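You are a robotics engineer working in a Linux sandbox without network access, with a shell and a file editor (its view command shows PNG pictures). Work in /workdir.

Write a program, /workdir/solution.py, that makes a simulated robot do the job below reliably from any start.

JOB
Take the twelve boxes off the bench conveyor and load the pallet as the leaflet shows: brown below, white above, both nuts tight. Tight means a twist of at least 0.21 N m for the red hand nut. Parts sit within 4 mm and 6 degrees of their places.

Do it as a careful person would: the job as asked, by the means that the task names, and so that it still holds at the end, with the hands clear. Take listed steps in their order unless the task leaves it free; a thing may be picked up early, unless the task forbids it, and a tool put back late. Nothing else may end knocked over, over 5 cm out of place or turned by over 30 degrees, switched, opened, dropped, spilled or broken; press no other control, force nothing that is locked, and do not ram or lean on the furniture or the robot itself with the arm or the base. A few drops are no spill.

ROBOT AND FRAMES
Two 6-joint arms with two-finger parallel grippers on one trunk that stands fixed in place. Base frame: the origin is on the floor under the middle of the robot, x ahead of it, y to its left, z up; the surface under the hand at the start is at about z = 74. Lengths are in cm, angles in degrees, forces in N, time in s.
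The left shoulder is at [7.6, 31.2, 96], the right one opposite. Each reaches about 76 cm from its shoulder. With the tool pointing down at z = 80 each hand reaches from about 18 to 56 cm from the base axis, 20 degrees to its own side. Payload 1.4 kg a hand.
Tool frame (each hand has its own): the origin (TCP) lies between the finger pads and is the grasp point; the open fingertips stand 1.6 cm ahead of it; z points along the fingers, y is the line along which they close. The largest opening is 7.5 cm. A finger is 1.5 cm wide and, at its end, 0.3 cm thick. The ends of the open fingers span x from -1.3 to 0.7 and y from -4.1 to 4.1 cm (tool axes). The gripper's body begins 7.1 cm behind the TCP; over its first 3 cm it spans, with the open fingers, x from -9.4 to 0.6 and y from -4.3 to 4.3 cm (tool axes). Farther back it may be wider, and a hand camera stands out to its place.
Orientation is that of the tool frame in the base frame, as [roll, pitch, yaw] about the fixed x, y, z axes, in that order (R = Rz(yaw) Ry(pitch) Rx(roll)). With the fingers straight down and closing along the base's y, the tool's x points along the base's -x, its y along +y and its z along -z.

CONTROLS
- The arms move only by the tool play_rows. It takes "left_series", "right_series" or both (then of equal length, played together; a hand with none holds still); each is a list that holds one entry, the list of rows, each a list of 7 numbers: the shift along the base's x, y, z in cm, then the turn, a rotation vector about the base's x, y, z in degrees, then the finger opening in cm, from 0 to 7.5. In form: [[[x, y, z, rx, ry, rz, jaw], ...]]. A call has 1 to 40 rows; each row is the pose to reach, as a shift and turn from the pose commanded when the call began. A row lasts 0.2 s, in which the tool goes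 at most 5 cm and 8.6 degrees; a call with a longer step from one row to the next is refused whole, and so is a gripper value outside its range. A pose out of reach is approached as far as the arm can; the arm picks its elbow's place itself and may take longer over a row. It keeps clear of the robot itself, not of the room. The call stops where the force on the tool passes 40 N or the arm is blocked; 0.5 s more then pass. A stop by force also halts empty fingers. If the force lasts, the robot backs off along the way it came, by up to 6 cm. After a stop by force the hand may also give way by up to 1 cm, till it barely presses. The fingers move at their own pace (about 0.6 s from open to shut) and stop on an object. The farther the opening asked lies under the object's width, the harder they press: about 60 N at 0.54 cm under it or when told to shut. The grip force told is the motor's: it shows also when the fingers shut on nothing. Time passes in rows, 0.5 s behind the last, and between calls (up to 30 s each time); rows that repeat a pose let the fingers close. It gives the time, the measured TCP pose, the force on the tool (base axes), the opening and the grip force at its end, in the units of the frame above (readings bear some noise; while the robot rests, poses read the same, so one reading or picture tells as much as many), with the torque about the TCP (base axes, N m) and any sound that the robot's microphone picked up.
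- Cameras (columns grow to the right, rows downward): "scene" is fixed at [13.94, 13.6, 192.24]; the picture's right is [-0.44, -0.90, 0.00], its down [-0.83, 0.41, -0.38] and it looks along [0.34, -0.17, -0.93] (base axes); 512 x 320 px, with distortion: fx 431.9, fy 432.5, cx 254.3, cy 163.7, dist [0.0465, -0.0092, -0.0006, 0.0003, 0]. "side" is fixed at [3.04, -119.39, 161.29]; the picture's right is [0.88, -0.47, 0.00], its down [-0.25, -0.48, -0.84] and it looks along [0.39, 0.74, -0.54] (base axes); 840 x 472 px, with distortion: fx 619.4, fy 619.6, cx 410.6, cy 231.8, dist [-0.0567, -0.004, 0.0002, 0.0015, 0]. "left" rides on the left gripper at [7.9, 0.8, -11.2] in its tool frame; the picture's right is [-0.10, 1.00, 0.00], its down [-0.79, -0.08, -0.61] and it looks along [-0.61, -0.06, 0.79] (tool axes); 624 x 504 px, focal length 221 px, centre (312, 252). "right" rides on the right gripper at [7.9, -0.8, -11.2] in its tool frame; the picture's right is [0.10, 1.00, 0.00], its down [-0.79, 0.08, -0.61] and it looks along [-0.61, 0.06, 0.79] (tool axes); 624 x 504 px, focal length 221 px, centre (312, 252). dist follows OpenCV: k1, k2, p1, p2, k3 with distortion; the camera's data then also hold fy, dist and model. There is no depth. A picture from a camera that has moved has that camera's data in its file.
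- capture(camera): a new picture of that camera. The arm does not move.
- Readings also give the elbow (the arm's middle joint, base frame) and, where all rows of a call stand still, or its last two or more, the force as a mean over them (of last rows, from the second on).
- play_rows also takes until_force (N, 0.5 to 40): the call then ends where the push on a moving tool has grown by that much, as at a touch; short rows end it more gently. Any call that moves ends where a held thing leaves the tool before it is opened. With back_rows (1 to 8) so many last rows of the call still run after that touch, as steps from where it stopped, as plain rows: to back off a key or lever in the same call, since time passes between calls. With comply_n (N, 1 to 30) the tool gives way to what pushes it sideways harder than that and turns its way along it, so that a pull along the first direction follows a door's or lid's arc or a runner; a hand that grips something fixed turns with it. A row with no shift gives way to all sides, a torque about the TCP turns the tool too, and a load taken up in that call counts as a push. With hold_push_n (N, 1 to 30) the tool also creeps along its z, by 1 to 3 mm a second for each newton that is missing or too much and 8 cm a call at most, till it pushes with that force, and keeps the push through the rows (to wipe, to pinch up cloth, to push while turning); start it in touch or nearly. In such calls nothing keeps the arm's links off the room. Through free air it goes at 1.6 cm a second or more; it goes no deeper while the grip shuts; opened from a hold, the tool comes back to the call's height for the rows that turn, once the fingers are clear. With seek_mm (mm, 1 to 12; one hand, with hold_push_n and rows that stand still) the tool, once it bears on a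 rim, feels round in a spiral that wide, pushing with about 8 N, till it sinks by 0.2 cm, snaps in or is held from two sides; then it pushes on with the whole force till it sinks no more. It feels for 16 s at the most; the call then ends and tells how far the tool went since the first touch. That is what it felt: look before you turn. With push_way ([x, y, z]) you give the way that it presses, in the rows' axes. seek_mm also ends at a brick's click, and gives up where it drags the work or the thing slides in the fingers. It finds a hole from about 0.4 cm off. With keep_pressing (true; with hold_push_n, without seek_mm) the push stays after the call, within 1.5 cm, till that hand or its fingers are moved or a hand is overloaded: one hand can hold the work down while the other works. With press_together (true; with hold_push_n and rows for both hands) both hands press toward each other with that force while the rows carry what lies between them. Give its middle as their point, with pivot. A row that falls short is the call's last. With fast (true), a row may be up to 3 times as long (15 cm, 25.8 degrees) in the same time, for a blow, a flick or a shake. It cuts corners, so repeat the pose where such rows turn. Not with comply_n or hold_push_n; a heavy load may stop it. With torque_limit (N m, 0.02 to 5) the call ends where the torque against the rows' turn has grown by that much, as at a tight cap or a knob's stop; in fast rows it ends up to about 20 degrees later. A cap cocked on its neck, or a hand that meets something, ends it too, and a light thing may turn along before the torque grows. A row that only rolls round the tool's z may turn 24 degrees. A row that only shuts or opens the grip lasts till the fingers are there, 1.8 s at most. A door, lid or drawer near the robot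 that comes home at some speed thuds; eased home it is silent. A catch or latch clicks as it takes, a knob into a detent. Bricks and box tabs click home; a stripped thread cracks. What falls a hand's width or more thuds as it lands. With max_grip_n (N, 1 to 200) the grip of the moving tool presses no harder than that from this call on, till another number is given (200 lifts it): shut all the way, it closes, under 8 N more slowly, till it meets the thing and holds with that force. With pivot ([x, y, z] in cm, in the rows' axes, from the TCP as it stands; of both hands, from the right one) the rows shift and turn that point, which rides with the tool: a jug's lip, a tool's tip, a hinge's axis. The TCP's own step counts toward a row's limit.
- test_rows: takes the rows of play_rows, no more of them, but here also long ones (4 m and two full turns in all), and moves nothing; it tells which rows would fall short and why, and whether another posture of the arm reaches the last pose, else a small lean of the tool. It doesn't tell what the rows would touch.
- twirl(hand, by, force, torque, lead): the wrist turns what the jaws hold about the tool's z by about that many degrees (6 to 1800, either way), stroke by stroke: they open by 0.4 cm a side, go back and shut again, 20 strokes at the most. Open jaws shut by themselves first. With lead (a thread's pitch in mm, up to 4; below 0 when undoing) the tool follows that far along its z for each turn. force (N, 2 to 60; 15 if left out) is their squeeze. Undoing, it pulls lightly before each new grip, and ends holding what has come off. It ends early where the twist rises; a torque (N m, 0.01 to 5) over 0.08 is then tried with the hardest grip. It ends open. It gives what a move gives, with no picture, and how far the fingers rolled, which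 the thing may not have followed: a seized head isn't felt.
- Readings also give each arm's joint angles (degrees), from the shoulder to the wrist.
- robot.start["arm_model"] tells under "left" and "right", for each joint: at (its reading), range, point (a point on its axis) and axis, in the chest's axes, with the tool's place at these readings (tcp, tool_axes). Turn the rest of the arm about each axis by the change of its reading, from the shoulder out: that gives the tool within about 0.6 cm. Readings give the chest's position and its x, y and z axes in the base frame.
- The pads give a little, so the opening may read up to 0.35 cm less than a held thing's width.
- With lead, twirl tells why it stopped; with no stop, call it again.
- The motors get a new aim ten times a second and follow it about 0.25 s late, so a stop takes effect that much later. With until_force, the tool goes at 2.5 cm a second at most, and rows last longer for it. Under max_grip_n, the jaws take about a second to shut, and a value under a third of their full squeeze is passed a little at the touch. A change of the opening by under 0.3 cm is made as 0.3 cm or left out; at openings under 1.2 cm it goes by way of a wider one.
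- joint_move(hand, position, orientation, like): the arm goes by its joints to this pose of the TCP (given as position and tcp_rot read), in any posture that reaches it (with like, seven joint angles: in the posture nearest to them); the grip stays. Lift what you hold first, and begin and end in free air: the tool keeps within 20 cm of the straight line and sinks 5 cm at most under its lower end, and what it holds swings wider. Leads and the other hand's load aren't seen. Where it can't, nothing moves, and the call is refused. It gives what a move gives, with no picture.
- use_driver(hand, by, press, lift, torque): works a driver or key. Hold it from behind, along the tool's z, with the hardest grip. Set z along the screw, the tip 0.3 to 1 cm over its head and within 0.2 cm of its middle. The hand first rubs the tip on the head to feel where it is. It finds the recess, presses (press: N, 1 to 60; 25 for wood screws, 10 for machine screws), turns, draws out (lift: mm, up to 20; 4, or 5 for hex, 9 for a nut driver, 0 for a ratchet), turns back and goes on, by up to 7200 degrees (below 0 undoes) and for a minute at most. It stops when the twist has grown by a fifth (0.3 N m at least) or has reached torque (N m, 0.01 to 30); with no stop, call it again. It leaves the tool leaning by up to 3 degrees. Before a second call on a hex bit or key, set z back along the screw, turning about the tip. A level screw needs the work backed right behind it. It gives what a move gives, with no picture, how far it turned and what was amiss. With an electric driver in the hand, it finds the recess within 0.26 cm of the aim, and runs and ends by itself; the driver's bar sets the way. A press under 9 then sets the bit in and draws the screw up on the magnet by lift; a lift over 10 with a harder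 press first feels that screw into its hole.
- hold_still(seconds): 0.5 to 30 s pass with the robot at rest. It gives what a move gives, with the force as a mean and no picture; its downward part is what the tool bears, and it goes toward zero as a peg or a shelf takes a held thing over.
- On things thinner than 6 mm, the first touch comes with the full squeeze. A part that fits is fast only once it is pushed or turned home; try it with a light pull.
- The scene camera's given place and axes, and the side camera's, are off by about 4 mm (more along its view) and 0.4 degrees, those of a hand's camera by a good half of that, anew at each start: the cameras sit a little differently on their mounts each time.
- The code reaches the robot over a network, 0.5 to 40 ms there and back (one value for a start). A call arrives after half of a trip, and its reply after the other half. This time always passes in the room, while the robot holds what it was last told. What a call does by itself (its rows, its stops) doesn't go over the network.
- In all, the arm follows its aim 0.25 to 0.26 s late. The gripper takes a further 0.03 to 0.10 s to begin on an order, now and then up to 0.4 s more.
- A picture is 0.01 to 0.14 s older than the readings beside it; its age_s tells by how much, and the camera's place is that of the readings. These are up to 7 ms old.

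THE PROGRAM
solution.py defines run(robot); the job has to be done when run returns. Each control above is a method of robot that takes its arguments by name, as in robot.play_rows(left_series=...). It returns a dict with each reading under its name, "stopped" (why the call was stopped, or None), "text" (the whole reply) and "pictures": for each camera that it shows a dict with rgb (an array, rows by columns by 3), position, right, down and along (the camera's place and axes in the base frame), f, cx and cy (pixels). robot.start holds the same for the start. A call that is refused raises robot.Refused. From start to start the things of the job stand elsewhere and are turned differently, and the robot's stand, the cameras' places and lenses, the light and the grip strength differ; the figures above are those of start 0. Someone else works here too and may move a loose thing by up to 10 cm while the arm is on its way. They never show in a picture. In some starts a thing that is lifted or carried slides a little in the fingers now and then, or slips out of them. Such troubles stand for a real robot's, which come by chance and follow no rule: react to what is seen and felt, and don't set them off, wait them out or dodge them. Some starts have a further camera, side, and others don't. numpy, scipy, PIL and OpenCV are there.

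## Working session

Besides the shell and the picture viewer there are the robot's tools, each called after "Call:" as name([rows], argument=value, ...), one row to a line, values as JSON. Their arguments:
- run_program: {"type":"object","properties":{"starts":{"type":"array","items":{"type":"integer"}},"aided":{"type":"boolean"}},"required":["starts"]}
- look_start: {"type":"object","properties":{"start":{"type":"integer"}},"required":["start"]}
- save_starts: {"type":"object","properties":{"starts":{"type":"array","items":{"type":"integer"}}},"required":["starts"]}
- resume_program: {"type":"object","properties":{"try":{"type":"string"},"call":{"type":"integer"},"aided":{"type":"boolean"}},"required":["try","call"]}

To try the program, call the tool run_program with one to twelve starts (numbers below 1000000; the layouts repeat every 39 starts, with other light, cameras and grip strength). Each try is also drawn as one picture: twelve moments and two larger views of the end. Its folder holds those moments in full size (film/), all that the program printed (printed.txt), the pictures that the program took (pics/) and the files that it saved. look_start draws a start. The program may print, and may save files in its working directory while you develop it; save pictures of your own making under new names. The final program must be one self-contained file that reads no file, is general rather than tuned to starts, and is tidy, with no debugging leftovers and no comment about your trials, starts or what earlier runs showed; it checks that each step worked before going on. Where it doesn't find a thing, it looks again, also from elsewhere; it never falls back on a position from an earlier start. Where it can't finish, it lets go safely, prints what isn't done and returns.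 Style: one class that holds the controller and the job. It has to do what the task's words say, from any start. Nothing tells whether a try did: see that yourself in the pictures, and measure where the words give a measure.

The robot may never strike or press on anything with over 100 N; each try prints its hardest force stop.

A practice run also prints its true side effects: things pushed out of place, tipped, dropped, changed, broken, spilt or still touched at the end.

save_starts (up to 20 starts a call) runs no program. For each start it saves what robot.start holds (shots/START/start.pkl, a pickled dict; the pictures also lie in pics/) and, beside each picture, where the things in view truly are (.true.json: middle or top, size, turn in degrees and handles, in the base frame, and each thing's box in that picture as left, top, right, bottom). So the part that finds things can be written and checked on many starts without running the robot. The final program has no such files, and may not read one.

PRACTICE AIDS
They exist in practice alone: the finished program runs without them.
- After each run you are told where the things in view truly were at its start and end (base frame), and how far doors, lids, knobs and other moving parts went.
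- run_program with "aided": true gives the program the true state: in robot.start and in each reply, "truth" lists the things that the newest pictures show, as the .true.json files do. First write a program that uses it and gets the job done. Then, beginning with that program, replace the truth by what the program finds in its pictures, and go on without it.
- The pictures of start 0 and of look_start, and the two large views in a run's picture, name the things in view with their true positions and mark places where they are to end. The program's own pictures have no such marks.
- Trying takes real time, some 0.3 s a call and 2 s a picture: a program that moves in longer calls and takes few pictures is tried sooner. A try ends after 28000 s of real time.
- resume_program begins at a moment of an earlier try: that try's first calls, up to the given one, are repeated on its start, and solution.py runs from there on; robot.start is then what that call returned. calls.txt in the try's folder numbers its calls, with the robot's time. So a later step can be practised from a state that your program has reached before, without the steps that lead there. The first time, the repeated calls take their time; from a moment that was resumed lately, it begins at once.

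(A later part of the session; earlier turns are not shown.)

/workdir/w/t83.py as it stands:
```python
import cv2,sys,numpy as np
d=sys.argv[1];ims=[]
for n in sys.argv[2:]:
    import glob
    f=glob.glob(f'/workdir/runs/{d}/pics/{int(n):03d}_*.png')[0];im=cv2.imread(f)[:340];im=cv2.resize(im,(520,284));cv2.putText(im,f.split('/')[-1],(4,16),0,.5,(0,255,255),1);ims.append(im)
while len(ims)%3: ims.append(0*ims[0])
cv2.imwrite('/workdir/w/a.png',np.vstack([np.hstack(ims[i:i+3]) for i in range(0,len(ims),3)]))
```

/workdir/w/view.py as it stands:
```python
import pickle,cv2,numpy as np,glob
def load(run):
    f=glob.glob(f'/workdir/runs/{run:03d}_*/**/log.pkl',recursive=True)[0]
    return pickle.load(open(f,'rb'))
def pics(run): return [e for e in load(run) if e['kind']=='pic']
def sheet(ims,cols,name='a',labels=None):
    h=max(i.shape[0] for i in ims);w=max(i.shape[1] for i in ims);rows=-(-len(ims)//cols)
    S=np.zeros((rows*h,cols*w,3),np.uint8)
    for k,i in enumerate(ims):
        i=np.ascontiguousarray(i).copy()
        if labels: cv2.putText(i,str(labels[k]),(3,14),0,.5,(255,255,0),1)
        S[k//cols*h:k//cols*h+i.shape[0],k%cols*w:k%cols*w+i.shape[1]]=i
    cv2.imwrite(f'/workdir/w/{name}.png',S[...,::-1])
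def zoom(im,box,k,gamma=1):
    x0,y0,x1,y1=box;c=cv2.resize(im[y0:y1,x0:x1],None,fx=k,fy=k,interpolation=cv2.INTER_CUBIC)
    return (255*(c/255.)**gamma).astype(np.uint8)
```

View /workdir/w/a172.png

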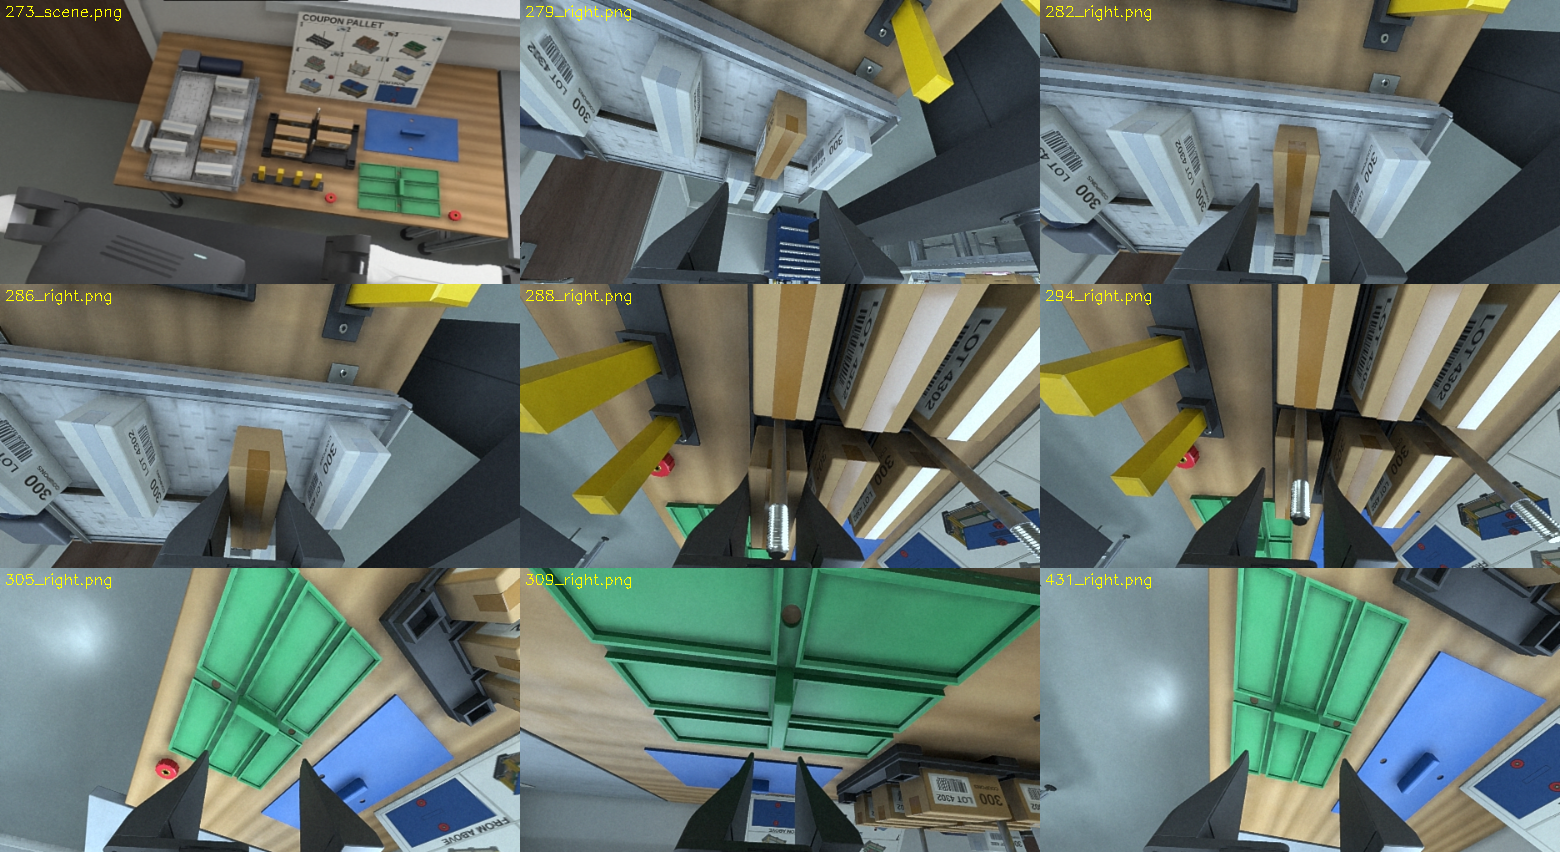

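View /workdir/runs/040_start169/film.png

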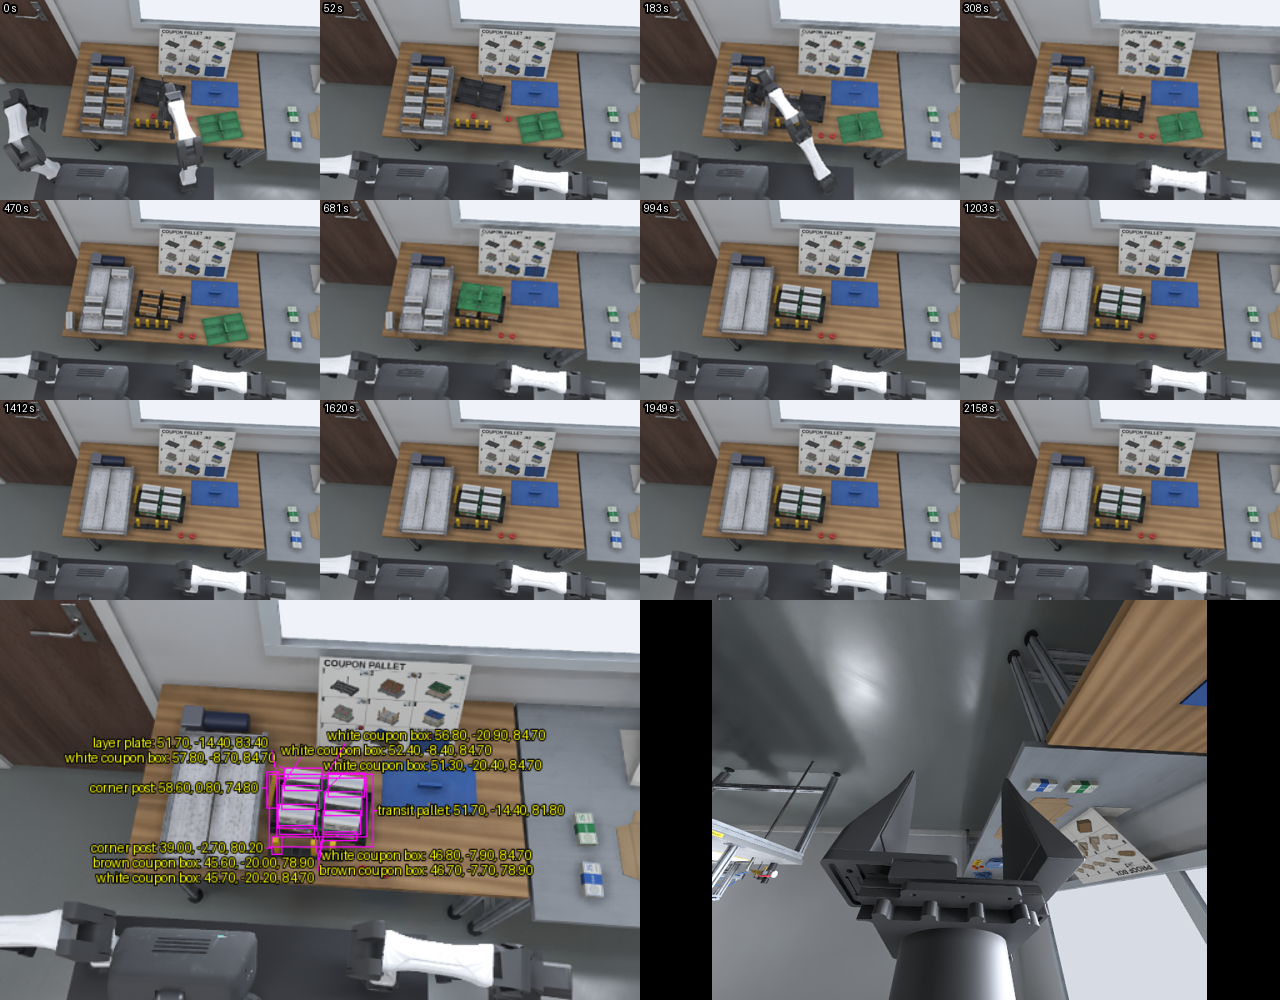

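```bash
cd /workdir; grep -n "likeness" solution.py; grep -n "^class View" -A75 solution.py | head -130; ls w | tr '\n' ' '; sed -n 915,935p solution.py; sed -n 270,300p runs/040_start172/calls.txt
```

```text
343:def likeness(rgb, colour, glare=0):
470:    drawing.likeness = likeness(seen, drawing.colours, [GLARE.get(p, 0) for p in drawing.paints])
471:    trust = np.where(plain, (2 * drawing.likeness).clip(0, 1), 1)[:, None]
903:                colour = np.average([1, *drawing.likeness[surfaces]], weights=[8, *drawing.area[surfaces]])
942:        lit, shaded = (likeness(view.rgb, k * colour, GLARE.get(paint_name, 0)) for k in (1, SHADE))
a.png a172.png arms.pkl b.png base.py c.png cal.py cal0.pkl cal1.pkl cal2.pkl cal2.py cal3.py dev.py dry.py dryA.txt dryB.txt e1.py e2.py e3.py e4.py e90.py e91.py ed.py err.py fr.py free.pkl free_024_start1.pkl free_024_start13.pkl free_024_start17.pkl free_024_start19.pkl free_024_start3.pkl free_024_start51.pkl free_024_start7.pkl free_025_start29.pkl hovers.pkl i1.pkl i2.pkl kin0.py lg lint.py mkres.py mkworlds.py mock.py o1.txt o2.txt pk.py rp.py rq.py rz.py slim.py t20.py t21.py t22.py t23.py t24.py t25.py t30.py t31.py t32.py t33.py t34.py t35.py t36.py t37.py t38.py t39.py t40.py t41.py t42.py t43.py t44.py t45.py t46.py t50.py t51.py t52.py t53.py t54.py t55.py t56.py t57.py t58.py t60.py t61.py t62.py t63.py t64.py t65.py t65b.py t66.py t67.py t67a.py t68.py t69.py t70.py t71.py t72.py t73.py t74.py t75.py t76.py t77.py t78.py t79.py t80.py t81.py t82.py t83.py t84.py t85.py t86.py t87.py tr.py verd0.pkl verd1.pkl view.py vis.py worlds.pkl         weight = dict(zip(self.parts, count.clip(0, 300)))
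        load = [name for name in fits if self.rides_on(name, "pallet")]
        around = [name for name in fits if self.parent[name] not in SIDE]
        overall, together = (np.average([GOOD, *map(fits.get, names)], weights=[1, *map(weight.get, names)])
                             for names in (around, load))
        # Little shows of a loaded pallet, so it is judged together with its load.
        return Record(fits=fits | {"pallet": together} if load else fits, support=support, overall=overall)

    def scattered(self, name, region, attitudes=np.eye(4)[None], count=30000):
        """Random poses in which a part would rest in a region, given as (pose, length, width)."""
        frame, length, width = region
        x, y, yaw = self.random.uniform(-0.5, 0.5, (3, count)) * np.c_[[length, width, 360]]
        size = np.array(SIZE.get(kind_of(name), (0, 0, 0)))
        middles = pose(p=carry(frame, vector(x, y, 0))) @ spin(z=yaw) @ self.random.choice(attitudes, count)
        supports = carry(middles, self.random.uniform(-0.4, 0.4, (count, 1, 3)) * size)[:, 0]
        without = [name] if name in self.local else MOVABLE    # at first no part lies on another
        middles[:, 2, 3] = self.ground(supports[:, :2], without) + np.abs(middles[:, 2, :3]) @ size / 2
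        return middles @ shift(z=-size[2] / 2)

    def search_maps(self, view, name, paint_name):
        """What resemblance needs of a picture. Like parts, and what has not changed, hardly count."""
270 619.4 s joint_move
271 619.4 s capture
272 622.8 s play_rows
273 622.9 s capture
274 631.8 s play_rows
275 631.8 s capture
276 641.1 s play_rows
277 641.1 s capture
278 646.9 s hold_still
279 648.2 s play_rows
280 651.9 s play_rows
281 652.6 s joint_move
282 652.6 s capture
283 656.8 s play_rows
284 656.8 s capture
285 667.8 s play_rows
286 667.9 s capture
287 681.8 s play_rows
288 681.9 s capture
289 697.6 s play_rows
290 697.6 s capture
291 710.1 s play_rows
292 710.1 s capture
293 716.2 s hold_still
294 720.0 s play_rows
295 720.7 s joint_move
296 720.7 s capture
297 724.3 s play_rows
298 724.3 s capture
299 737.3 s play_rows
300 737.3 s capture
```

```bash
cd /workdir; python w/t83.py 040_start169 477 479 485 487 489 493 495 506 510 && cp w/a.png w/a169.png
```

```text
(no output)
```

View /workdir/w/a169.png

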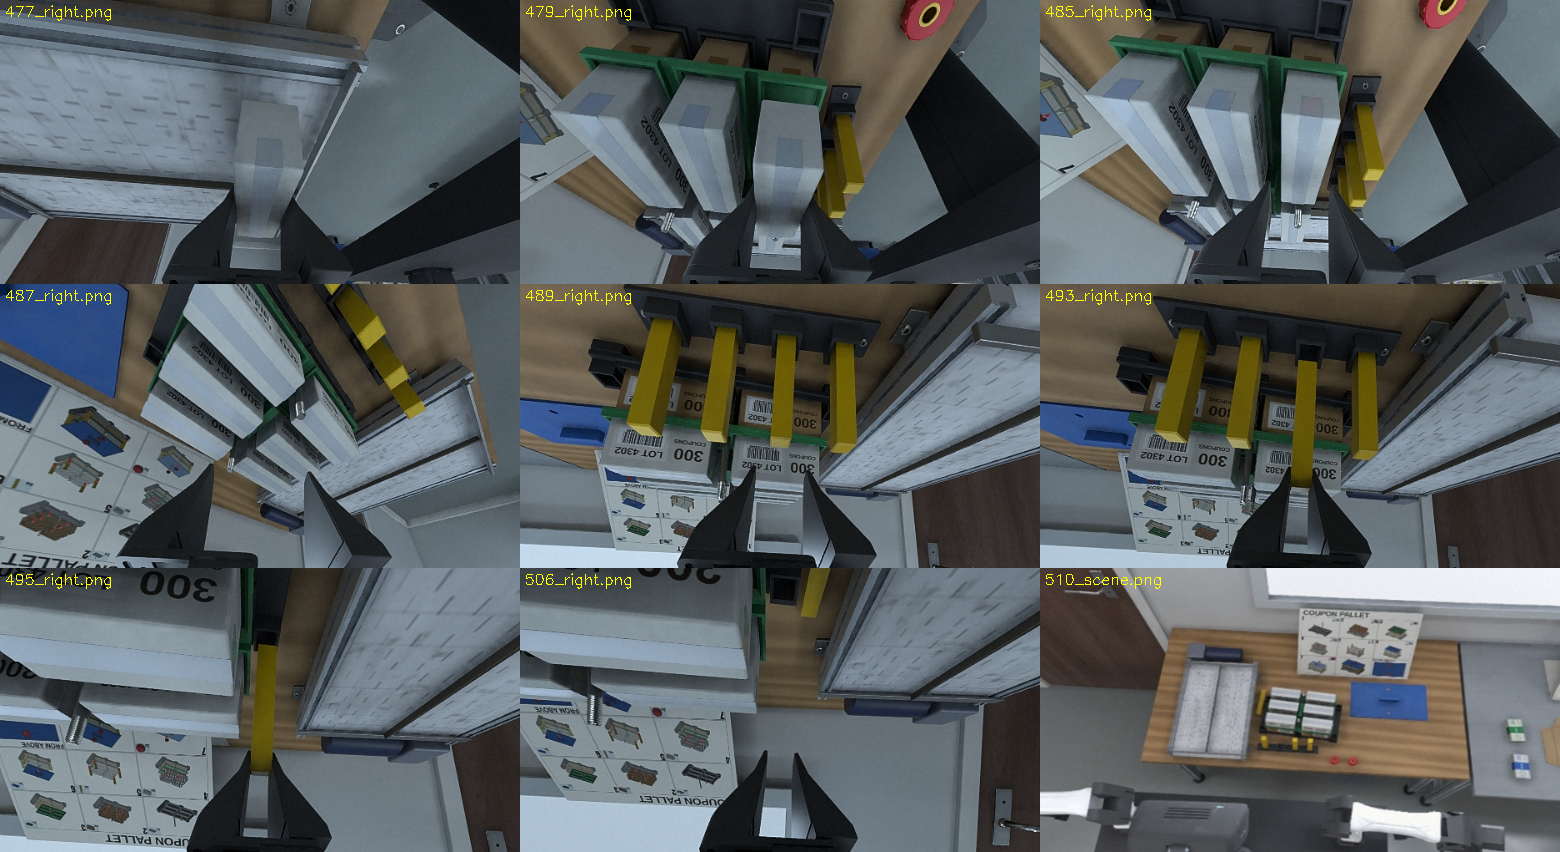

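```bash
cd /workdir; sed -n 300,360p solution.py | cut -c1-150; echo ...; sed -n 440,480p solution.py | cut -c1-150; grep -n "def look\b" -A40 solution.py | cut -c1-150; grep -n "^PAINT\|^GLARE\|^COLOUR\|^SHADE\|^GOOD\|^POOR\|FAIR, " -A4 solution.py | cut -c1-150 | head -40; cat w/rp.py | head -60
```

```text
# Blocks (x, y, length, width, bottom, top) that the arms keep clear of.
SOLIDS = {kind: [(0, 0, a, b, 0, c)] for kind, (a, b, c) in SIZE.items()}
SOLIDS["pallet"] += [(0, 0, 23.4, 15.9, 0, DECK + POCKET_DEPTH)] + [(*rod, 0.7, 0.7, 0, ROD_TOP) for rod in RODS]
SOLIDS["pallet"] += [(*socket, 2.28, 2.28, 0, DECK + SOCKET_DEPTH) for socket in SOCKETS]
SOLIDS["plate"] = [(0, 0, *SIZE["plate"][:2], 0, 0.9), (0, 0, *HANDLE["plate"][:2], 0, HANDLE["plate"][2])]
SOLIDS["lid"] += [(0, 0, *HANDLE["lid"][:2], 0, HANDLE["lid"][2])]
SOLIDS["rack"] = [(0, 0, 3.2, 21.6, 0, 0.4)] + [(*slot, 2.6, 2.6, 0, 2.12) for slot in RACK_SLOTS]
SOLIDS["conveyor"] = [(0, 0, 43.4, 27.2, 0, BELT), (0, 12.88, 43.4, 1.44, 0.5, 5.2), (0, -12.88, 43.4, 1.44, 0.5, 5.2),
                      (-20, 0, 0.3, 27.2, BELT, 7.4), (0, 0, 40, 0.3, BELT, 6.44),
                      (25.2, 10.6, 6.6, 6.4, 0, 7), (25, 0, 5, 15, 1, 6)]
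SOLIDS["bench"] = [(0, 0, BENCH_SIZE[0], 3 * BENCH_SIZE[1], -20, 0)]
SOLIDS["leaflet"] = [(10 + 1.12 * k, 0, 20, 42, 0, 2 * k + 2) for k in range(13)]
SOLIDS["trunk"] = [(0, 0, 33.6, 90, 60, 85.5), (0, 0, 23.5, 70, 60, 98), (0, 0, 24, 24, 0, 170)]
MESHES, FAR_MESHES = build_meshes(POCKETS), build_meshes([])    # from afar the pockets do not show


def clearance(points, radii, solids):
    """Smallest gap between spheres (along the last axis but one) and blocks; at most about 6 cm."""
    flat = np.ascontiguousarray(points.reshape(-1, 3).T, np.float32)
    middle, extent = (flat.max(1) + flat.min(1)) / 2, np.ptp(flat, axis=1) / 2
    gap = np.full(flat.shape[1], 10, np.float32)
    for R, p, half in solids:
        if (np.abs(R @ middle + p[:, 0]) - np.abs(R) @ extent - half[:, 0]).max() < 6:
            out = np.abs(R @ flat + p) - half
            gap = np.minimum(gap, np.sqrt((out.clip(0) ** 2).sum(0)) + np.minimum(out.max(0), 0))
    return (gap.reshape(points.shape[:-1]) - radii).min(-1)


def hull_points(kind, spacing=1.3):
    """A grid of points on the outside of a part's main block."""
    a, b, c = SIZE[kind]
    axes = [np.linspace(-0.5, 0.5, int(length / spacing + 1.7)) for length in (a, b, c)]
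    grid = vector(*np.meshgrid(*axes)).reshape(-1, 3)
    return (grid[np.abs(grid).max(1) == 0.5] + (0, 0, 0.5)) * (a, b, c)


# ----------------------------------------------------------------------------------------- vision

# Brightness and two colour differences: edges are compared in these.
OPPONENT = np.array([[0.58, 0.58, 0.58], [1.4, -1.4, 0], [0.8, 0.8, -1.6]], np.float32).T


def likeness(rgb, colour, glare=0):
    """From 0 to 1: how well pixels pass for a colour, lit or shaded, pale or strong."""
    rgb = rgb - (rgb.min(-1) - np.min(colour, -1)).clip(0, glare)[..., None]
    light, due = (np.sum(c, axis=-1, keepdims=True) + 60 for c in (rgb, colour))
    tint = (np.asarray(colour) + 20) / due - 1 / 3
    off, strength = (rgb + 20) / light - 1 / 3 - tint, norm(tint, axis=-1)
    along = (off * tint).sum(-1) / (strength + 1e-6)
    hue = ((off ** 2).sum(-1) - along ** 2) / (0.04 + 0.08 * strength) ** 2
    shading = np.log(light / due)[..., 0] / np.maximum(0.6, 0.3 + 3 * strength)
    return np.exp(-hue - (along / (0.04 + 0.36 * strength)) ** 4 - shading ** 4)


def neutralized(rgb):
    """The picture without its colour cast."""
    pixels, gain = rgb[::3, ::3].reshape(-1, 3).astype(float), np.ones(3)
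    for width in (0.3, 0.2, 0.12):
        grey = pixels[(np.ptp(pixels * gain, axis=1) < width * pixels.max(1)) & (np.abs(pixels.max(1) - 150) < 90)]
        if len(grey) > 200:
...
    k = np.flatnonzero((at(drawing.ids, uv - 0.5 * normal) == inner) & (outer != inner)
                       & (at(drawing.near, uv + 0.5 * normal) < 1.02 * nearness) & at(view.clear, uv / 2 - 0.25))
    cells = np.c_[uv[k] // (0.75 * spacing), np.minimum(inner, outer)[k], np.maximum(inner, outer)[k]]
    k = k[np.unique(cells, axis=0, return_index=True)[1]]
    seen = np.c_[(uv[k] - view.centre) / view.focal, np.ones(len(k))] / nearness[k, None]
    # Shifts count in pixels, or in coarser steps so near the camera that the model's own faults would show.
    coarse = (view.focal[0] * 0.065 * nearness[k, None]).clip(1)
    # Steps that each point moves along its normal, per unit of a motion about the origin.
    pull = normal[k] * view.focal / seen[:, 2:] / coarse
    pull = np.c_[pull, -(pull * seen[:, :2]).sum(1) / seen[:, 2]] @ view.eye[:3, :3].T
    places = carry(view.eye, seen)
    return Record(uv=uv[k], normal=normal[k], coarse=coarse, span=np.minimum(length[i[k]], spacing),
                  places=places, slope=np.c_[pull, np.radians(np.cross(places, pull))],
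                  owner=drawing.owner[inner[k]], beyond=drawing.owner[outer[k]])


def paint(view, drawing, patch):
    """The drawing as a picture. Each patch of a surface takes the colour seen there, if that is like its own."""
    def mean_colours(labels, presumed):
        labels = labels[::2, ::2][pure]
        area = np.bincount(labels, minlength=len(presumed))
        total = np.stack([np.bincount(labels, channel, len(presumed)) for channel in pixels.T], 1)
        return (total + 4 * presumed) / (area[:, None] + 4), area

    kernel = np.ones((3, 3), np.uint8)
    pure = (cv2.erode(drawing.ids, kernel) == cv2.dilate(drawing.ids, kernel))[::2, ::2] & view.clear
    pixels = view.rgb[pure]
    seen, area = mean_colours(drawing.ids, drawing.colours)
    plain = ~np.isin(drawing.paints, ANY_COLOUR)
    drawing.area = area * plain
    drawing.likeness = likeness(seen, drawing.colours, [GLARE.get(p, 0) for p in drawing.paints])
    trust = np.where(plain, (2 * drawing.likeness).clip(0, 1), 1)[:, None]
    rows, columns = (np.arange(n, dtype=np.int32) // (2 * patch) for n in drawing.ids.shape)
    labels = (rows[:, None] * (columns[-1] + 1) + columns) * len(seen) + drawing.ids
    used = np.bincount(labels.ravel()) > 0
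    labels, surface = np.take(np.cumsum(used) - 1, labels), np.flatnonzero(used) % len(seen)
    colours = trust[surface] * mean_colours(labels, seen[surface])[0] + ((1 - trust) * drawing.colours)[surface]
    picture = np.take(colours.astype(np.float32), labels, 0)
    return cv2.GaussianBlur(cv2.resize(picture, None, fx=0.5, fy=0.5, interpolation=cv2.INTER_AREA), (0, 0), 0.6)


1502:    def look(self, hand):
1503-        """Correct the model by a picture of a hand's camera. If little fits, the arm may be far off its readings."""
1504-        view, before, best = self.snap(hand), self.remembered(), Record(support=-np.inf)
1505-        for share in (0, 0.3, 0.6):
1506-            self.recall(before)
1507-            self.doubt(hand + " base", share * np.repeat((1.6, 0), 3))
1508-            self.doubt((hand, "offset"), share * np.array(JOINT_ERRORS["offset"]))
1509-            verdict = self.track(view)
1510-            support = sum(sorted((+verdict.support).values())[:-1])    # one part alone may just have been moved
1511-            if support > 1.5 * best.support + 10:
1512-                view.verdict, best = verdict, Record(support=support, memory=self.remembered())
1513-            if view.verdict.overall > (FAIR + CLEAR) / 2:
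1514-                break
1515-        in_place = [fit > FAIR for name, fit in view.verdict.fits.items()
1516-                    if self.parent[name] in (None, "rack") and name not in self.doubtful]
1517-        if len(in_place) >= 3 and np.mean(in_place) < 0.5 and view.verdict.overall < FAIR:
1518-            self.recall(before)
1519-            raise RuntimeError(f"the {hand} camera does not see what it should")
1520-        self.recall(best.memory)
1521-        return view
1522-
1523-    def check_grip(self, view, name):
1524-        """Find out from a picture whether a held part has slid in the fingers. Tells how well it fits."""
1525-        hand, fit = self.parent[name], view.verdict.fits.get(name, GOOD)
1526-        if name in POSTS:    # only its ends show how it is turned, so even a good fit proves little
1527-            slides = spin(y=(-24, -16, -8, 8, 16, 24))
1528-        elif fit < CLEAR:
1529-            slides = moved(spin(y=np.linspace(-24, 24, 13)), self.random.normal(size=(13, 6)) * SLID)
1530-        else:
1531-            return fit
1532-        poses = self.world(hand) @ shift(z=PINCH) @ slides @ shift(z=-PINCH) @ self.local[name]
1533-        fit = max(fit, self.best_fit([view], name, [(T, SLID) for T in poses], 3 if name in POSTS else 8).fit)
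1534-        return fit
1535-
1536-    def confirm(self, view, *names):
1537-        """Make sure by a hand camera's picture where these parts are."""
1538-        for name in names:
1539-            fit, held = view.verdict.fits.get(name, GOOD), self.parent[name] in SIDE
1540-            needed = POOR / 2 if held else POOR if name in self.parent.values() else FAIR
1541-            if held:
1542-                fit = self.check_grip(view, name)
202:PAINTS = {
203-    "void": (105, 105, 102), "bench": (148, 119, 88), "pallet": (58, 58, 59), "plate": (78, 148, 105),
204-    "lid": (71, 107, 175), "post": (235, 195, 55), "nut": (175, 48, 53), "brass": (190, 150, 80),
205-    "bore": (38, 26, 8), "brown": (164, 133, 99), "brown tape": (140, 98, 56), "white": (202, 200, 200),
206-    "white tape": (180, 183, 190), "steel": (110, 97, 92), "thread": (290, 285, 280), "belt": (112, 110, 112),
--
209:SHADE = 0.5    # brightness of an upright face, as against a level one
210:GLARE = {"nut": 100}    # how much white a highlight may add to a glossy paint
211-# Paints that mirror, or often lie in shadow.
212-ANY_COLOUR = ["void", "brown tape", "white tape", "steel", "thread", "brass", "bore", "hole", "belt", "bench", "card"]
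213-
214-
--
607:POOR, FAIR, CLEAR, GOOD = 0.22, 0.35, 0.48, 0.58    # grades of how well a part fits a picture
608-# Shifts by which a part can be off and still fit fairly, as when a box's tape passes for its edge.
609-NEAR_MISSES = [(0, 0), (-1, 0), (1, 0), (0, -1.1), (0, 1.1), (0, -2.5), (0, 2.5)]
610-HOVER = 3.6    # how far above a grip the hand stops to look
611-CREEP = 0.08    # how far a part strays outward as the soft arm sets it down
# replay pictures of a run with the present tracker: rp.py RUN n1 n2 ... (call numbers; or a-b range)
from dev import *
S.say=lambda *a:0
d=sys.argv[1];want=[]
for a in sys.argv[2:]:
    if '-' in a: x,y=map(int,a.split('-'));want+=range(x,y+1)
    else: want.append(int(a))
ims=[];lab=[]
for e in shots(d):
    if e['n'] in want:
        L=restore(e);v=L.snap(e['cam']);r=L.track(v);print(e['n'],e['cam'],fits(v));ims.append(overlay(v,1));lab.append(f"#{e['n']} {e['cam']}")
sheet(ims,3 if len(ims)>4 else 2,labels=lab)
```

```bash
cd /workdir; sed -n 1596,1790p solution.py | cut -c1-150; sed -n 452,480p runs/040_start169/calls.txt
```

```text
                break
        raise RuntimeError(f"something is in the way of the {hand} fingers")

    def pick(self, move):
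        """Take up the part over which the hand hovers, and see how it sits in the fingers."""
        hand, name = move.hand, move.name
        self.taken_from = self.world(name)
        self.taken_at = target = self.taken_from @ move.approach
        self.reach_down(hand, target)
        self.close_on(hand, name, move.width, GRIP_FORCE[kind_of(name)])
        as_it_stood = inverse(self.world(hand)) @ self.world(name)
        # Closing squares the part with the fingers and centres it between them.
        miss = difference(np.eye(4), inverse(target) @ self.world(hand)) * (1, 0, 1, 0, 1, 0)
        self.put(name, self.world(hand) @ inverse(move.grip @ moved(np.eye(4), miss)), IN_GRIP, hand)
        self.glide(hand, backed(target, HOVER), hold=1)
        if self.opening[hand] > move.width + 0.3:
            self.put(name, self.world(hand) @ as_it_stood, STRAYED, hand)
        self.check_grip(self.look(hand), name)

    def place(self, hand, name, seat):
        held = Record(tools=inverse(self.local[name])[None], width=np.array([self.opening[hand]]))
        (cost,), (turn,), (opening,) = self.place_costs(hand, name, held, seat)
        if np.isinf(cost):
            raise RuntimeError(f"{name} cannot be placed as it is held")

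        def aim(height, ahead=0):
            tool = self.world(seat.parent) @ shift(z=height) @ seat.local @ turn @ inverse(self.local[name])
            outward = (tool[:3, 3] - SHOULDER[hand]) * (1, 1, 0)
            return pose(p=ahead * np.cross(tool[:3, 1], (0, 0, 1)) - CREEP * outward / norm(outward)) @ tool

        def offset():
            return difference(self.world(seat.parent) @ seat.local @ turn, self.world(name))

        self.travel(hand, aim(seat.entry + 1.5))
        for attempt, ahead in enumerate((0, 0, 0.3, -0.3, 0, 0.55, -0.55)):    # the camera judges distance worst
            # Below this height it is in. A box that hangs askew in the fingers reads a little high.
            level = max(seat.entry - 0.4, min(0.17 + 0.15 * attempt, 0.5)) if seat.parent else np.inf
            self.doubt(name, np.array(SLID) / 2)
            if seat.parent:
                self.confirm(self.look(hand), name, "pallet")
            else:
                self.check_grip(self.look(hand), name)
            if seat.entry:
                self.settle(hand, aim(seat.entry + 0.6, ahead), 0.25 if name in BOXES else 0.15)
            pressed = aim(seat.entry - 1, ahead)
            self.glide(hand, pressed, pace=0.5, free=False)
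            if offset()[2] > level:
                angles = np.arange(14) + self.random.uniform(0, 7)
                radii = np.r_[np.linspace(0.15, 0.5, 13), 0]
                self.glide(hand, *shift(radii * np.cos(angles), radii * np.sin(angles)) @ pressed, free=False)
            if offset()[2] < level:
                break
            self.glide(hand, aim(seat.entry + 0.8), hold=1)
            self.doubt(seat.parent, JOSTLED)
        else:
            raise RuntimeError(f"{name} does not go in")
        if seat.entry > POCKET_DEPTH:
            self.glide(hand, aim(-1), free=False)
        self.let_go(hand, opening)
        if seat.parent:
            self.doubt(seat.parent, JOSTLED)
        self.put(name, self.world(seat.parent) @ seat.local, SET_DOWN, seat.parent)
        self.confirm(self.look(hand), name)

    def sits(self, name, seat):
        """Whether a part is seen to be in a seat."""
        T = self.world(name)
        off = difference(nearest(self.world(seat.parent) @ seat.local @ symmetries(kind_of(name)), T), T)
        if name in NUTS:
            return norm(off[:2]) < 0.6 and -THREAD_RUN - 0.5 < off[2] < 0.5 and norm(off[3:5]) < 12
        return norm(off[:2]) < 0.36 and -0.5 < off[2] < 0.25 and norm(off[3:]) < 5

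    # ---- getting out of trouble

    def drag(self, move):
        """Press on the part over which the hand hovers, draw it along, and see where it has got to."""
        start, end = np.array([self.world(move.name), move.seat.local]) @ move.approach
        way = difference(start, end)
        beyond = moved(end, 1.5 * way / norm(way))    # the soft wrist trails
        self.doubtful.append(move.name)
        self.reach_down(move.hand, shift(z=0.6) @ start)
        self.glide(move.hand, *shift(z=-0.6) @ (start, beyond), pace=0.5, free=False)
        self.let_go(move.hand, 0)
        self.take_stock()

    def put_down(self, hand):
        """Set what a hand holds on a free spot nearby, or back where it was taken from."""
        name = self.load(hand)
        back = self.taken_from @ symmetries(kind_of(name))
        tools = np.vstack([back, self.free_spots(name, self.world(name))]) @ inverse(self.local[name])
        cost, openings = self.stances(hand, tools, shift(z=HOVER) @ tools, np.full(len(tools), self.opening[hand]),
                                      self.solids([name]))
        cost[:len(back)] += 0 if kind_of(name) in HANDLE else DETOUR
        k = (cost + norm(tools[:, :3, 3] - self.world(hand)[:3, 3], axis=1) / 5).argmin()
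        tool, opening = (tools[k], openings[k]) if np.isfinite(cost[k]) else (self.taken_at, self.opening[hand] + 1)
        self.travel(hand, shift(z=HOVER) @ tool)
        self.glide(hand, shift(z=-1) @ tool, pace=0.5, free=False)
        self.let_go(hand, opening)
        self.doubtful.append(name)

    def withdraw(self, hand):
        """Get a hand out of whatever it was doing, empty it and park it."""
        self.trim[hand] = np.zeros(6)
        if self.load(hand) and self.opening[hand] < EMPTY:
            self.forget(self.load(hand))
        if not self.load(hand) and not self.jaw[hand]:
            self.let_go(hand, self.opening[hand] + 1)
        for _ in range(4):
            if self.gaps(hand, self.posture(hand), self.opening[hand], self.solids([hand])) < 2:
                with suppress(RuntimeError):
                    self.glide(hand, shift(z=3) @ self.world(hand))
        if self.load(hand):
            self.put_down(hand)
        self.park(hand)

    def stand_clear(self):
        self.take_reply(self.robot.hold_still(seconds=1), [])
        for hand in SIDE:
            if not self.parked(hand):
                self.withdraw(hand)


    # ---- shifting the pallet

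    def haul(self, holds, costs, width, motion):
        """Slide the pallet. holds are tool poses on it; the fingers pinch a width there, or else push."""
        T, others, options = self.world("pallet"), self.solids(["pallet"]), []
        ends, overshot = (moved(T, share * motion) @ holds for share in (1, 1 + 1.5 / norm(motion[:3]).clip(1)))
        for hand in SIDE:
            cost, opening = self.stances(hand, T @ holds, backed(T @ holds, HOVER), width + 0 * costs, self.solids())
            cost += costs + self.stances(hand, ends, overshot, width + 0 * costs, others)[0]
            options.append((cost.min(), hand, holds[cost.argmin()], opening[cost.argmin()]))
        cost, hand, hold, opening = min(options)
        if np.isinf(cost):
            raise RuntimeError("no arm can get at the pallet")
        if not self.come_over(hand, "pallet", hold, opening if width else 0):
            return
        T = self.world("pallet")
        self.reach_down(hand, T @ hold)
        if width:
            self.close_on(hand, "pallet", width, GRIP_FORCE["pallet"])
        self.doubt("pallet", HAULED)
        relief = 0
        for share in np.linspace(0.1, 1.2, 12).clip(0, 1):    # each step makes up for what the joints gave
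            before = self.world(hand)
            reply = self.glide(hand, shift(z=relief) @ moved(T, share * motion) @ hold, pace=2)
            if not width:    # a pushing arm sags, and would press the pallet onto the bench
                relief = np.clip(0.15 * reply[hand + "_wrist_force"][2], 0, 0.9)
            self.local["pallet"] = shift(*difference(before, self.world(hand))[:2]) @ self.local["pallet"]
        self.trim[hand] = np.zeros(6)
        self.let_go(hand, opening)
        self.take_stock()

    def draw_up_pallet(self):
        """Draw the empty pallet up by a corner socket, if its far side is hard to reach."""
        holds = np.array([shift(*socket, DECK + 0.7) @ spin(z=yaw) @ spin(x=pitch) @ spin(y=tilt) @ FINGERTIPS_DOWN
                          for socket, yaw, pitch, tilt in product(SOCKETS, (0, 180), range(-36, 37, 4), (-8, 0, 8))])
        motions = np.array([(-x, 0, 0, 0, 0, turn) for x in np.arange(0, 14, 0.5) for turn in (0, -4, 4, -9, 9)])
        for _ in range(6):
            T = self.world("pallet")
            goals = moved(T, motions)
            gaps = clearance(carry(goals, hull_points("pallet")), 0, self.solids(["pallet", "bench"] + NUTS))
            sockets = carry(inverse(self.world("trunk")) @ goals, np.c_[SOCKETS, np.zeros(4)])
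            beyond = sockets[..., 0].max(1) - EASY_REACH
            askew = np.interp(np.abs(difference(self.home, goals)[:, 5]), (10, 23, 40), (0, 1, 40))
            cost = beyond.clip(0) + askew + np.abs(motions) @ np.full(6, 0.15) + 1.2 * motions.any(1)
            k = np.where(gaps >= min(gaps[0], 1.5), cost, np.inf).argmin()
            if k == 0:
                return
            lane = [("pallet", shift(0, y) @ P) for P in (T, shift(-3) @ goals[k]) for y in (-2, 2)]
            in_the_way = [name for name in NUTS
                          if clearance(self.world(name)[None, :3, 3], NUT[0] / 2, self.solids(self.parts, lane)) < 0.5]
            if in_the_way:
                self.carry_out(self.move_aside(in_the_way[0], keep_clear=lane))
            else:
                self.haul(holds, 40 * (1 + holds[:, 2, 2]), 2.6, motions[k])

    def push_back_pallet(self):
        """Push the loaded pallet back to where it stood, low down on its front."""
        spots = [(-9, 0, 1.2)] + [(-8.4, y, 4.2) for y in (-5, -2.4, 2.4, 5)]    # a runner; the boxes, above the rack
        holds = np.array([spin(z=side) @ shift(*spot) @ spin(z=yaw) @ spin(y=-lean) @ spin(z=roll) @ FINGERTIPS_DOWN
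                          for side, spot, yaw, lean, roll in
                          product((-90, 90), spots, range(-30, 31, 15), range(30, 61, 5), (-90, -70, 70, 90))])
        tips = (holds @ shift(z=FINGER[0][0]))[:, :3, 3]
        for _ in range(6):
            T = self.world("pallet")
            way = difference(T, self.home)
            distance = norm(way[:2])
            if distance < 3.8 or way[0] < 0.7 * distance:
                return
            # A push off the middle turns it back as well.
            lever = np.cross(tips @ T[:3, :3].T, way[:3])[:, 2] / distance
            costs = 1.5 * np.abs(lever - np.clip(way[5] / 3, -5, 5)) - 12 * holds[:, 2, 2]
            self.haul(holds, costs, 0, way * (1, 1, 0, 0, 0, 0) * min(distance + 1, 8) / distance)
        raise RuntimeError("the pallet does not slide back")
452 969.0 s capture
453 972.1 s play_rows
454 973.0 s play_rows
455 973.7 s play_rows
456 975.0 s play_rows
457 978.4 s play_rows
458 979.5 s play_rows
459 980.2 s play_rows
460 981.2 s play_rows
461 982.7 s play_rows
462 982.7 s capture
463 987.3 s hold_still
464 993.0 s play_rows
465 993.7 s joint_move
466 993.8 s capture
467 999.1 s play_rows
468 999.1 s capture
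469 1013.9 s play_rows
470 1014.6 s joint_move
471 1019.9 s play_rows
472 1020.0 s capture
473 1031.6 s play_rows
474 1031.6 s capture
475 1048.8 s play_rows
476 1049.5 s joint_move
477 1054.9 s play_rows
478 1054.9 s capture
479 1070.1 s play_rows
480 1070.9 s joint_move
```

```bash
cd /workdir; sed -n 354,366p solution.py; grep -n "def snap" -A32 solution.py | cut -c1-150; grep -n "def draw\b" -A28 solution.py | cut -c1-150; grep -n "def best_fit" -A32 solution.py | cut -c1-150; grep -n "colours" solution.py | cut -c1-160; cat w/dev.py | head -70; cat runs/040_start172/pics/309_right.json; ls runs/040_start172/pics | grep -v png | head -5
```

```text
def neutralized(rgb):
    """The picture without its colour cast."""
    pixels, gain = rgb[::3, ::3].reshape(-1, 3).astype(float), np.ones(3)
    for width in (0.3, 0.2, 0.12):
        grey = pixels[(np.ptp(pixels * gain, axis=1) < width * pixels.max(1)) & (np.abs(pixels.max(1) - 150) < 90)]
        if len(grey) > 200:
            gain = np.median(grey.mean(1, keepdims=True) / grey, axis=0)
    return (rgb * gain).astype(np.float32)


def project(view, points):
    seen = carry(inverse(view.eye), points)
808:    def snap(self, camera):
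809-        """A new picture, undistorted, with a mask of where the robot is not in the way."""
810-        picture = self.robot.capture(camera=camera)["pictures"][camera]
811-        focal = np.array([picture["f"], picture.get("fy", picture["f"])])
812-        centre = np.array([picture["cx"], picture["cy"]]) - 0.5
813-        rgb = np.asarray(picture["rgb"], np.uint8)
814-        if np.any(picture.get("dist", 0)):
815-            matrix = np.vstack([np.c_[np.diag(focal), centre], (0, 0, 1)])
816-            rgb = cv2.undistort(rgb, matrix, np.array(picture["dist"], float))
817-        frame = camera + " camera"
818-        if frame not in self.local:
819-            u, _, v = np.linalg.svd(np.c_[picture["right"], picture["down"], picture["along"]])
820-            spread, parent = ((0.2, 0.3), camera) if camera in SIDE else ((0.5, 0.4), "trunk")
821-            mount = inverse(self.reading.get(camera, np.eye(4))) @ pose(u @ v, picture["position"])
822-            self.put(frame, self.world(parent) @ mount, np.repeat(spread, 3), parent)
823-        if camera in SIDE:
824-            rgb = rgb[:int(centre[1] + 0.36 * focal[1]) // 2 * 2]    # below this is the gripper's body
825-        view = Record(frame=frame, eye=self.world(frame), far=camera not in SIDE,
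826-                      rgb=neutralized(rgb), focal=focal, centre=centre)
827-        view.clear = self.robot_mask(view) == 0
828-        drawing = self.draw(view)
829-        ids = drawing.ids[::2, ::2] * view.clear
830-        if ids.any():    # the exposure varies: make the picture as bright as the model
831-            view.rgb *= np.median(drawing.colours.sum(1)[ids[ids > 0]] / (view.rgb[ids > 0].sum(1) + 1))
832-        return view
833-
834-    def robot_mask(self, view):
835-        mask = np.zeros(view.rgb.shape[:2], np.uint8)
836-        for hand in SIDE:
837-            T, half = self.world(hand), self.opening[hand] / 2
838-            if self.parent[view.frame] == hand:
839-                hulls = [[(x, side * y, z) for z, back, t in FINGER for x in (back, 0.78) for y in (half, half + t)]
840-                         for side in (-1, 1)]
853:    def draw(self, view):
854-        view.eye = self.world(view.frame)
855-        meshes = FAR_MESHES if view.far else MESHES
856-        shadowed = {name: 0 if name in POSTS else 0.5 for name in map(self.load, SIDE)}    # by the gripper
857-        return render(view, [(meshes[kind_of(name)], self.world(name), shadowed.get(name, 1)) for name in self.parts])
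858-
859-    def align(self, view):
860-        """Where a camera's direction is very uncertain, get it roughly right from the picture as a whole."""
861-        basis = twist_basis(self.world(view.frame))
862-        rows = solve(basis, self.leverage(view.frame))
863-        spread = rows @ self.covariance @ rows.T
864-        if np.trace(spread[3:, 3:]) > 2 ** 2:
865-            drawing = self.draw(view)
866-            edges = edge_points(view, drawing)
867-            if len(edges.uv) > 100:
868-                motion = -align_pictures(view, paint(view, drawing, 200), edges, edges.owner >= 0, view.eye,
869-                                         np.linalg.cholesky(spread), self.random)
870-                matrix = basis.T @ edges.slope.T @ edges.slope @ basis / (len(edges.uv) * 1.5 ** 2)
871-                gain = self.covariance @ rows.T @ solve(np.eye(6) + matrix @ spread, matrix)
872-                self.correct(gain @ motion)
873-                self.covariance = self.covariance - gain @ rows @ self.covariance
874-
875-    def track(self, view):
876-        """Correct the model by a picture. Tells how well each part in view fits, and how many edges speak for it."""
877-        self.align(view)
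878-        prior, change = self.covariance, np.zeros(len(self.covariance))
879-        for reach in (12, 5, 3):
880-            drawing = self.draw(view)
881-            edges, drawn = edge_points(view, drawing), paint(view, drawing, 10 + 4 * reach)
1009:    def best_fit(self, views, name, trials, margin=0):
1010-        """Enter a part where it fits some pictures best: as it is, or else by one of the trials (pose, spread)."""
1011-        before = self.remembered()
1012-        best = self.judge(views, name) if name in self.parts else Record(fit=0, fits=[], support=-np.inf)
1013-        best.support, best.memory = best.support + margin, before
1014-        for trial in trials:
1015-            self.recall(before)
1016-            self.enter(name, *trial)
1017-            outcome = self.judge(views, name)
1018-            if outcome.fit > FAIR and outcome.support > best.support:
1019-                best = outcome
1020-                if best.fit >= GOOD and views[-1].far:
1021-                    break
1022-        self.recall(best.memory)
1023-        return best
1024-
1025-    def trace_pallet(self, view):
1026-        """Where the pallet may have slid to, going by the looks of it together with its load."""
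1027-        before, T = self.remembered(), self.world("pallet")
1028-        self.put("pallet", T, FOUND)
1029-        drawing = self.draw(view)
1030-        edges = edge_points(view, drawing)
1031-        loaded = np.array([self.rides_on(name, "pallet") for name in self.parts])[edges.owner]
1032-        self.recall(before)
1033-        if loaded.sum() < 20:
1034-            return T
1035-        drawn, root = paint(view, drawing, 200), np.diag((4, 4, 0, 0, 0, 8))
1036-        return T @ moved(np.eye(4), align_pictures(view, drawn, edges, loaded, T, root, self.random))
1037-
1038-    def discover(self, view, names):
1039-        """Search a picture for parts that have not been seen yet, and enter those that it shows."""
1040-        before = self.remembered()
1041-        for name in names:
421:    return Record(ids=ids, near=near, paints=paints, colours=shaded, owner=np.array(owner), edges=np.vstack(edges))
458:    def mean_colours(labels, presumed):
467:    seen, area = mean_colours(drawing.ids, drawing.colours)
470:    drawing.likeness = likeness(seen, drawing.colours, [GLARE.get(p, 0) for p in drawing.paints])
476:    colours = trust[surface] * mean_colours(labels, seen[surface])[0] + ((1 - trust) * drawing.colours)[surface]
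477:    picture = np.take(colours.astype(np.float32), labels, 0)
582:        alike = np.where(lit, *np.moveaxis(sample(maps.colours, inside[..., :2]), 2, 0))
831:            view.rgb *= np.median(drawing.colours.sum(1)[ids[ids > 0]] / (view.rgb[ids > 0].sum(1) + 1))
949:        return Record(colours=np.where(fresh[..., None], np.dstack([lit, shaded]), 0.2).astype(np.float32),
961:            likely = np.where(view.clear, cv2.blur(maps.colours.max(2), (5, 5)) * lively, 0.15) + 0.02
import sys,glob,pickle,time,json,types
import numpy as np,cv2
np.set_printoptions(precision=2,suppress=True,linewidth=200)
from view import sheet,zoom,pics,load
S=types.ModuleType('sol')
_src=''.join(open(f).read() for f in sorted(glob.glob('/workdir/src/p[0-9]*.py')));open('/tmp/sol_all.py','w').write(_src)
exec(compile(_src,'/tmp/sol_all.py','exec'),S.__dict__)
globals().update({k:v for k,v in S.__dict__.items() if not k.startswith('__')})
class Still:
    class Refused(Exception): pass
    def __init__(s,start): s.start=start;s.pics=start.get('pictures')
    def capture(s,camera): return dict(pictures=s.pics)
def truth(s): return list({(t['name'],tuple(t['centre'])):t for f in glob.glob(f'/workdir/shots/{s}/pics/000_*.true.json') for t in json.load(open(f))['things']}.values())
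def overlay(view,k=1.5,gamma=.7):
    im=(255*(cv2.resize(view.rgb,None,fx=k,fy=k,interpolation=cv2.INTER_CUBIC).clip(0,255)/255)**gamma).astype(np.uint8)
    m=cv2.resize(view.clear.astype(np.uint8),None,fx=k,fy=k);im[cv2.morphologyEx(m,cv2.MORPH_GRADIENT,np.ones((2,2)))>0]=(0,0,255)
    for n,(c,a,col,uv,w) in getattr(view,'fit',{}).items():
        for p,x in zip(uv,w): cv2.circle(im,tuple(np.rint((p*k+(k-1)/2)*16).astype(int).tolist()),12,(0,255,0) if x>.4 else (255,0,255),-1,cv2.LINE_AA,4)
    return im
def fits(v): return ' '.join(f"{n.replace(' box ','').replace(' ','')}:{c}/{a:.2f}/{col:.2f}".replace('0.','.') for n,(c,a,col,_,_) in getattr(v,'fit',{}).items())
def runlog(d):
    f=open(glob.glob(f'/workdir/runs/{d}/log.pkl')[0],'rb');out=[];back=None
    while 1:
        try: e=pickle.load(f)
        except (EOFError,pickle.UnpicklingError): return out
        if isinstance(e,list): return e
        if 'state' in e: back=e['state'].setdefault('backdrop',back)
        out.append(e)
def shots(d): return [e for e in runlog(d) if e['kind']=='pic']
def picture(e): return {e['cam']:dict(e['pic'],rgb=cv2.imdecode(e['pic']['rgb'],1))}
def restore(e):
    import copy
    L=PalletLoader.__new__(PalletLoader);L.__dict__.update(dict(backdrop=None,misses=Counter(),balked=[],doubtful=[])|copy.deepcopy(e["state"]));L.robot=Still(dict(pictures=picture(e)))
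    if "trunk" not in L.local: L.put("trunk",np.eye(4),0)
    return L
{"position": [25.01, -49.64, 85.92], "right": [-0.1243, 0.9884, -0.0874], "down": [0.3427, 0.1255, 0.931], "along": [0.9312, 0.0857, -0.3543], "f": 220.7, "cx": 312.0, "cy": 252.0, "age_s": 0.034}000_left.json
000_right.json
000_scene.json
000_side.json
006_scene.json
```

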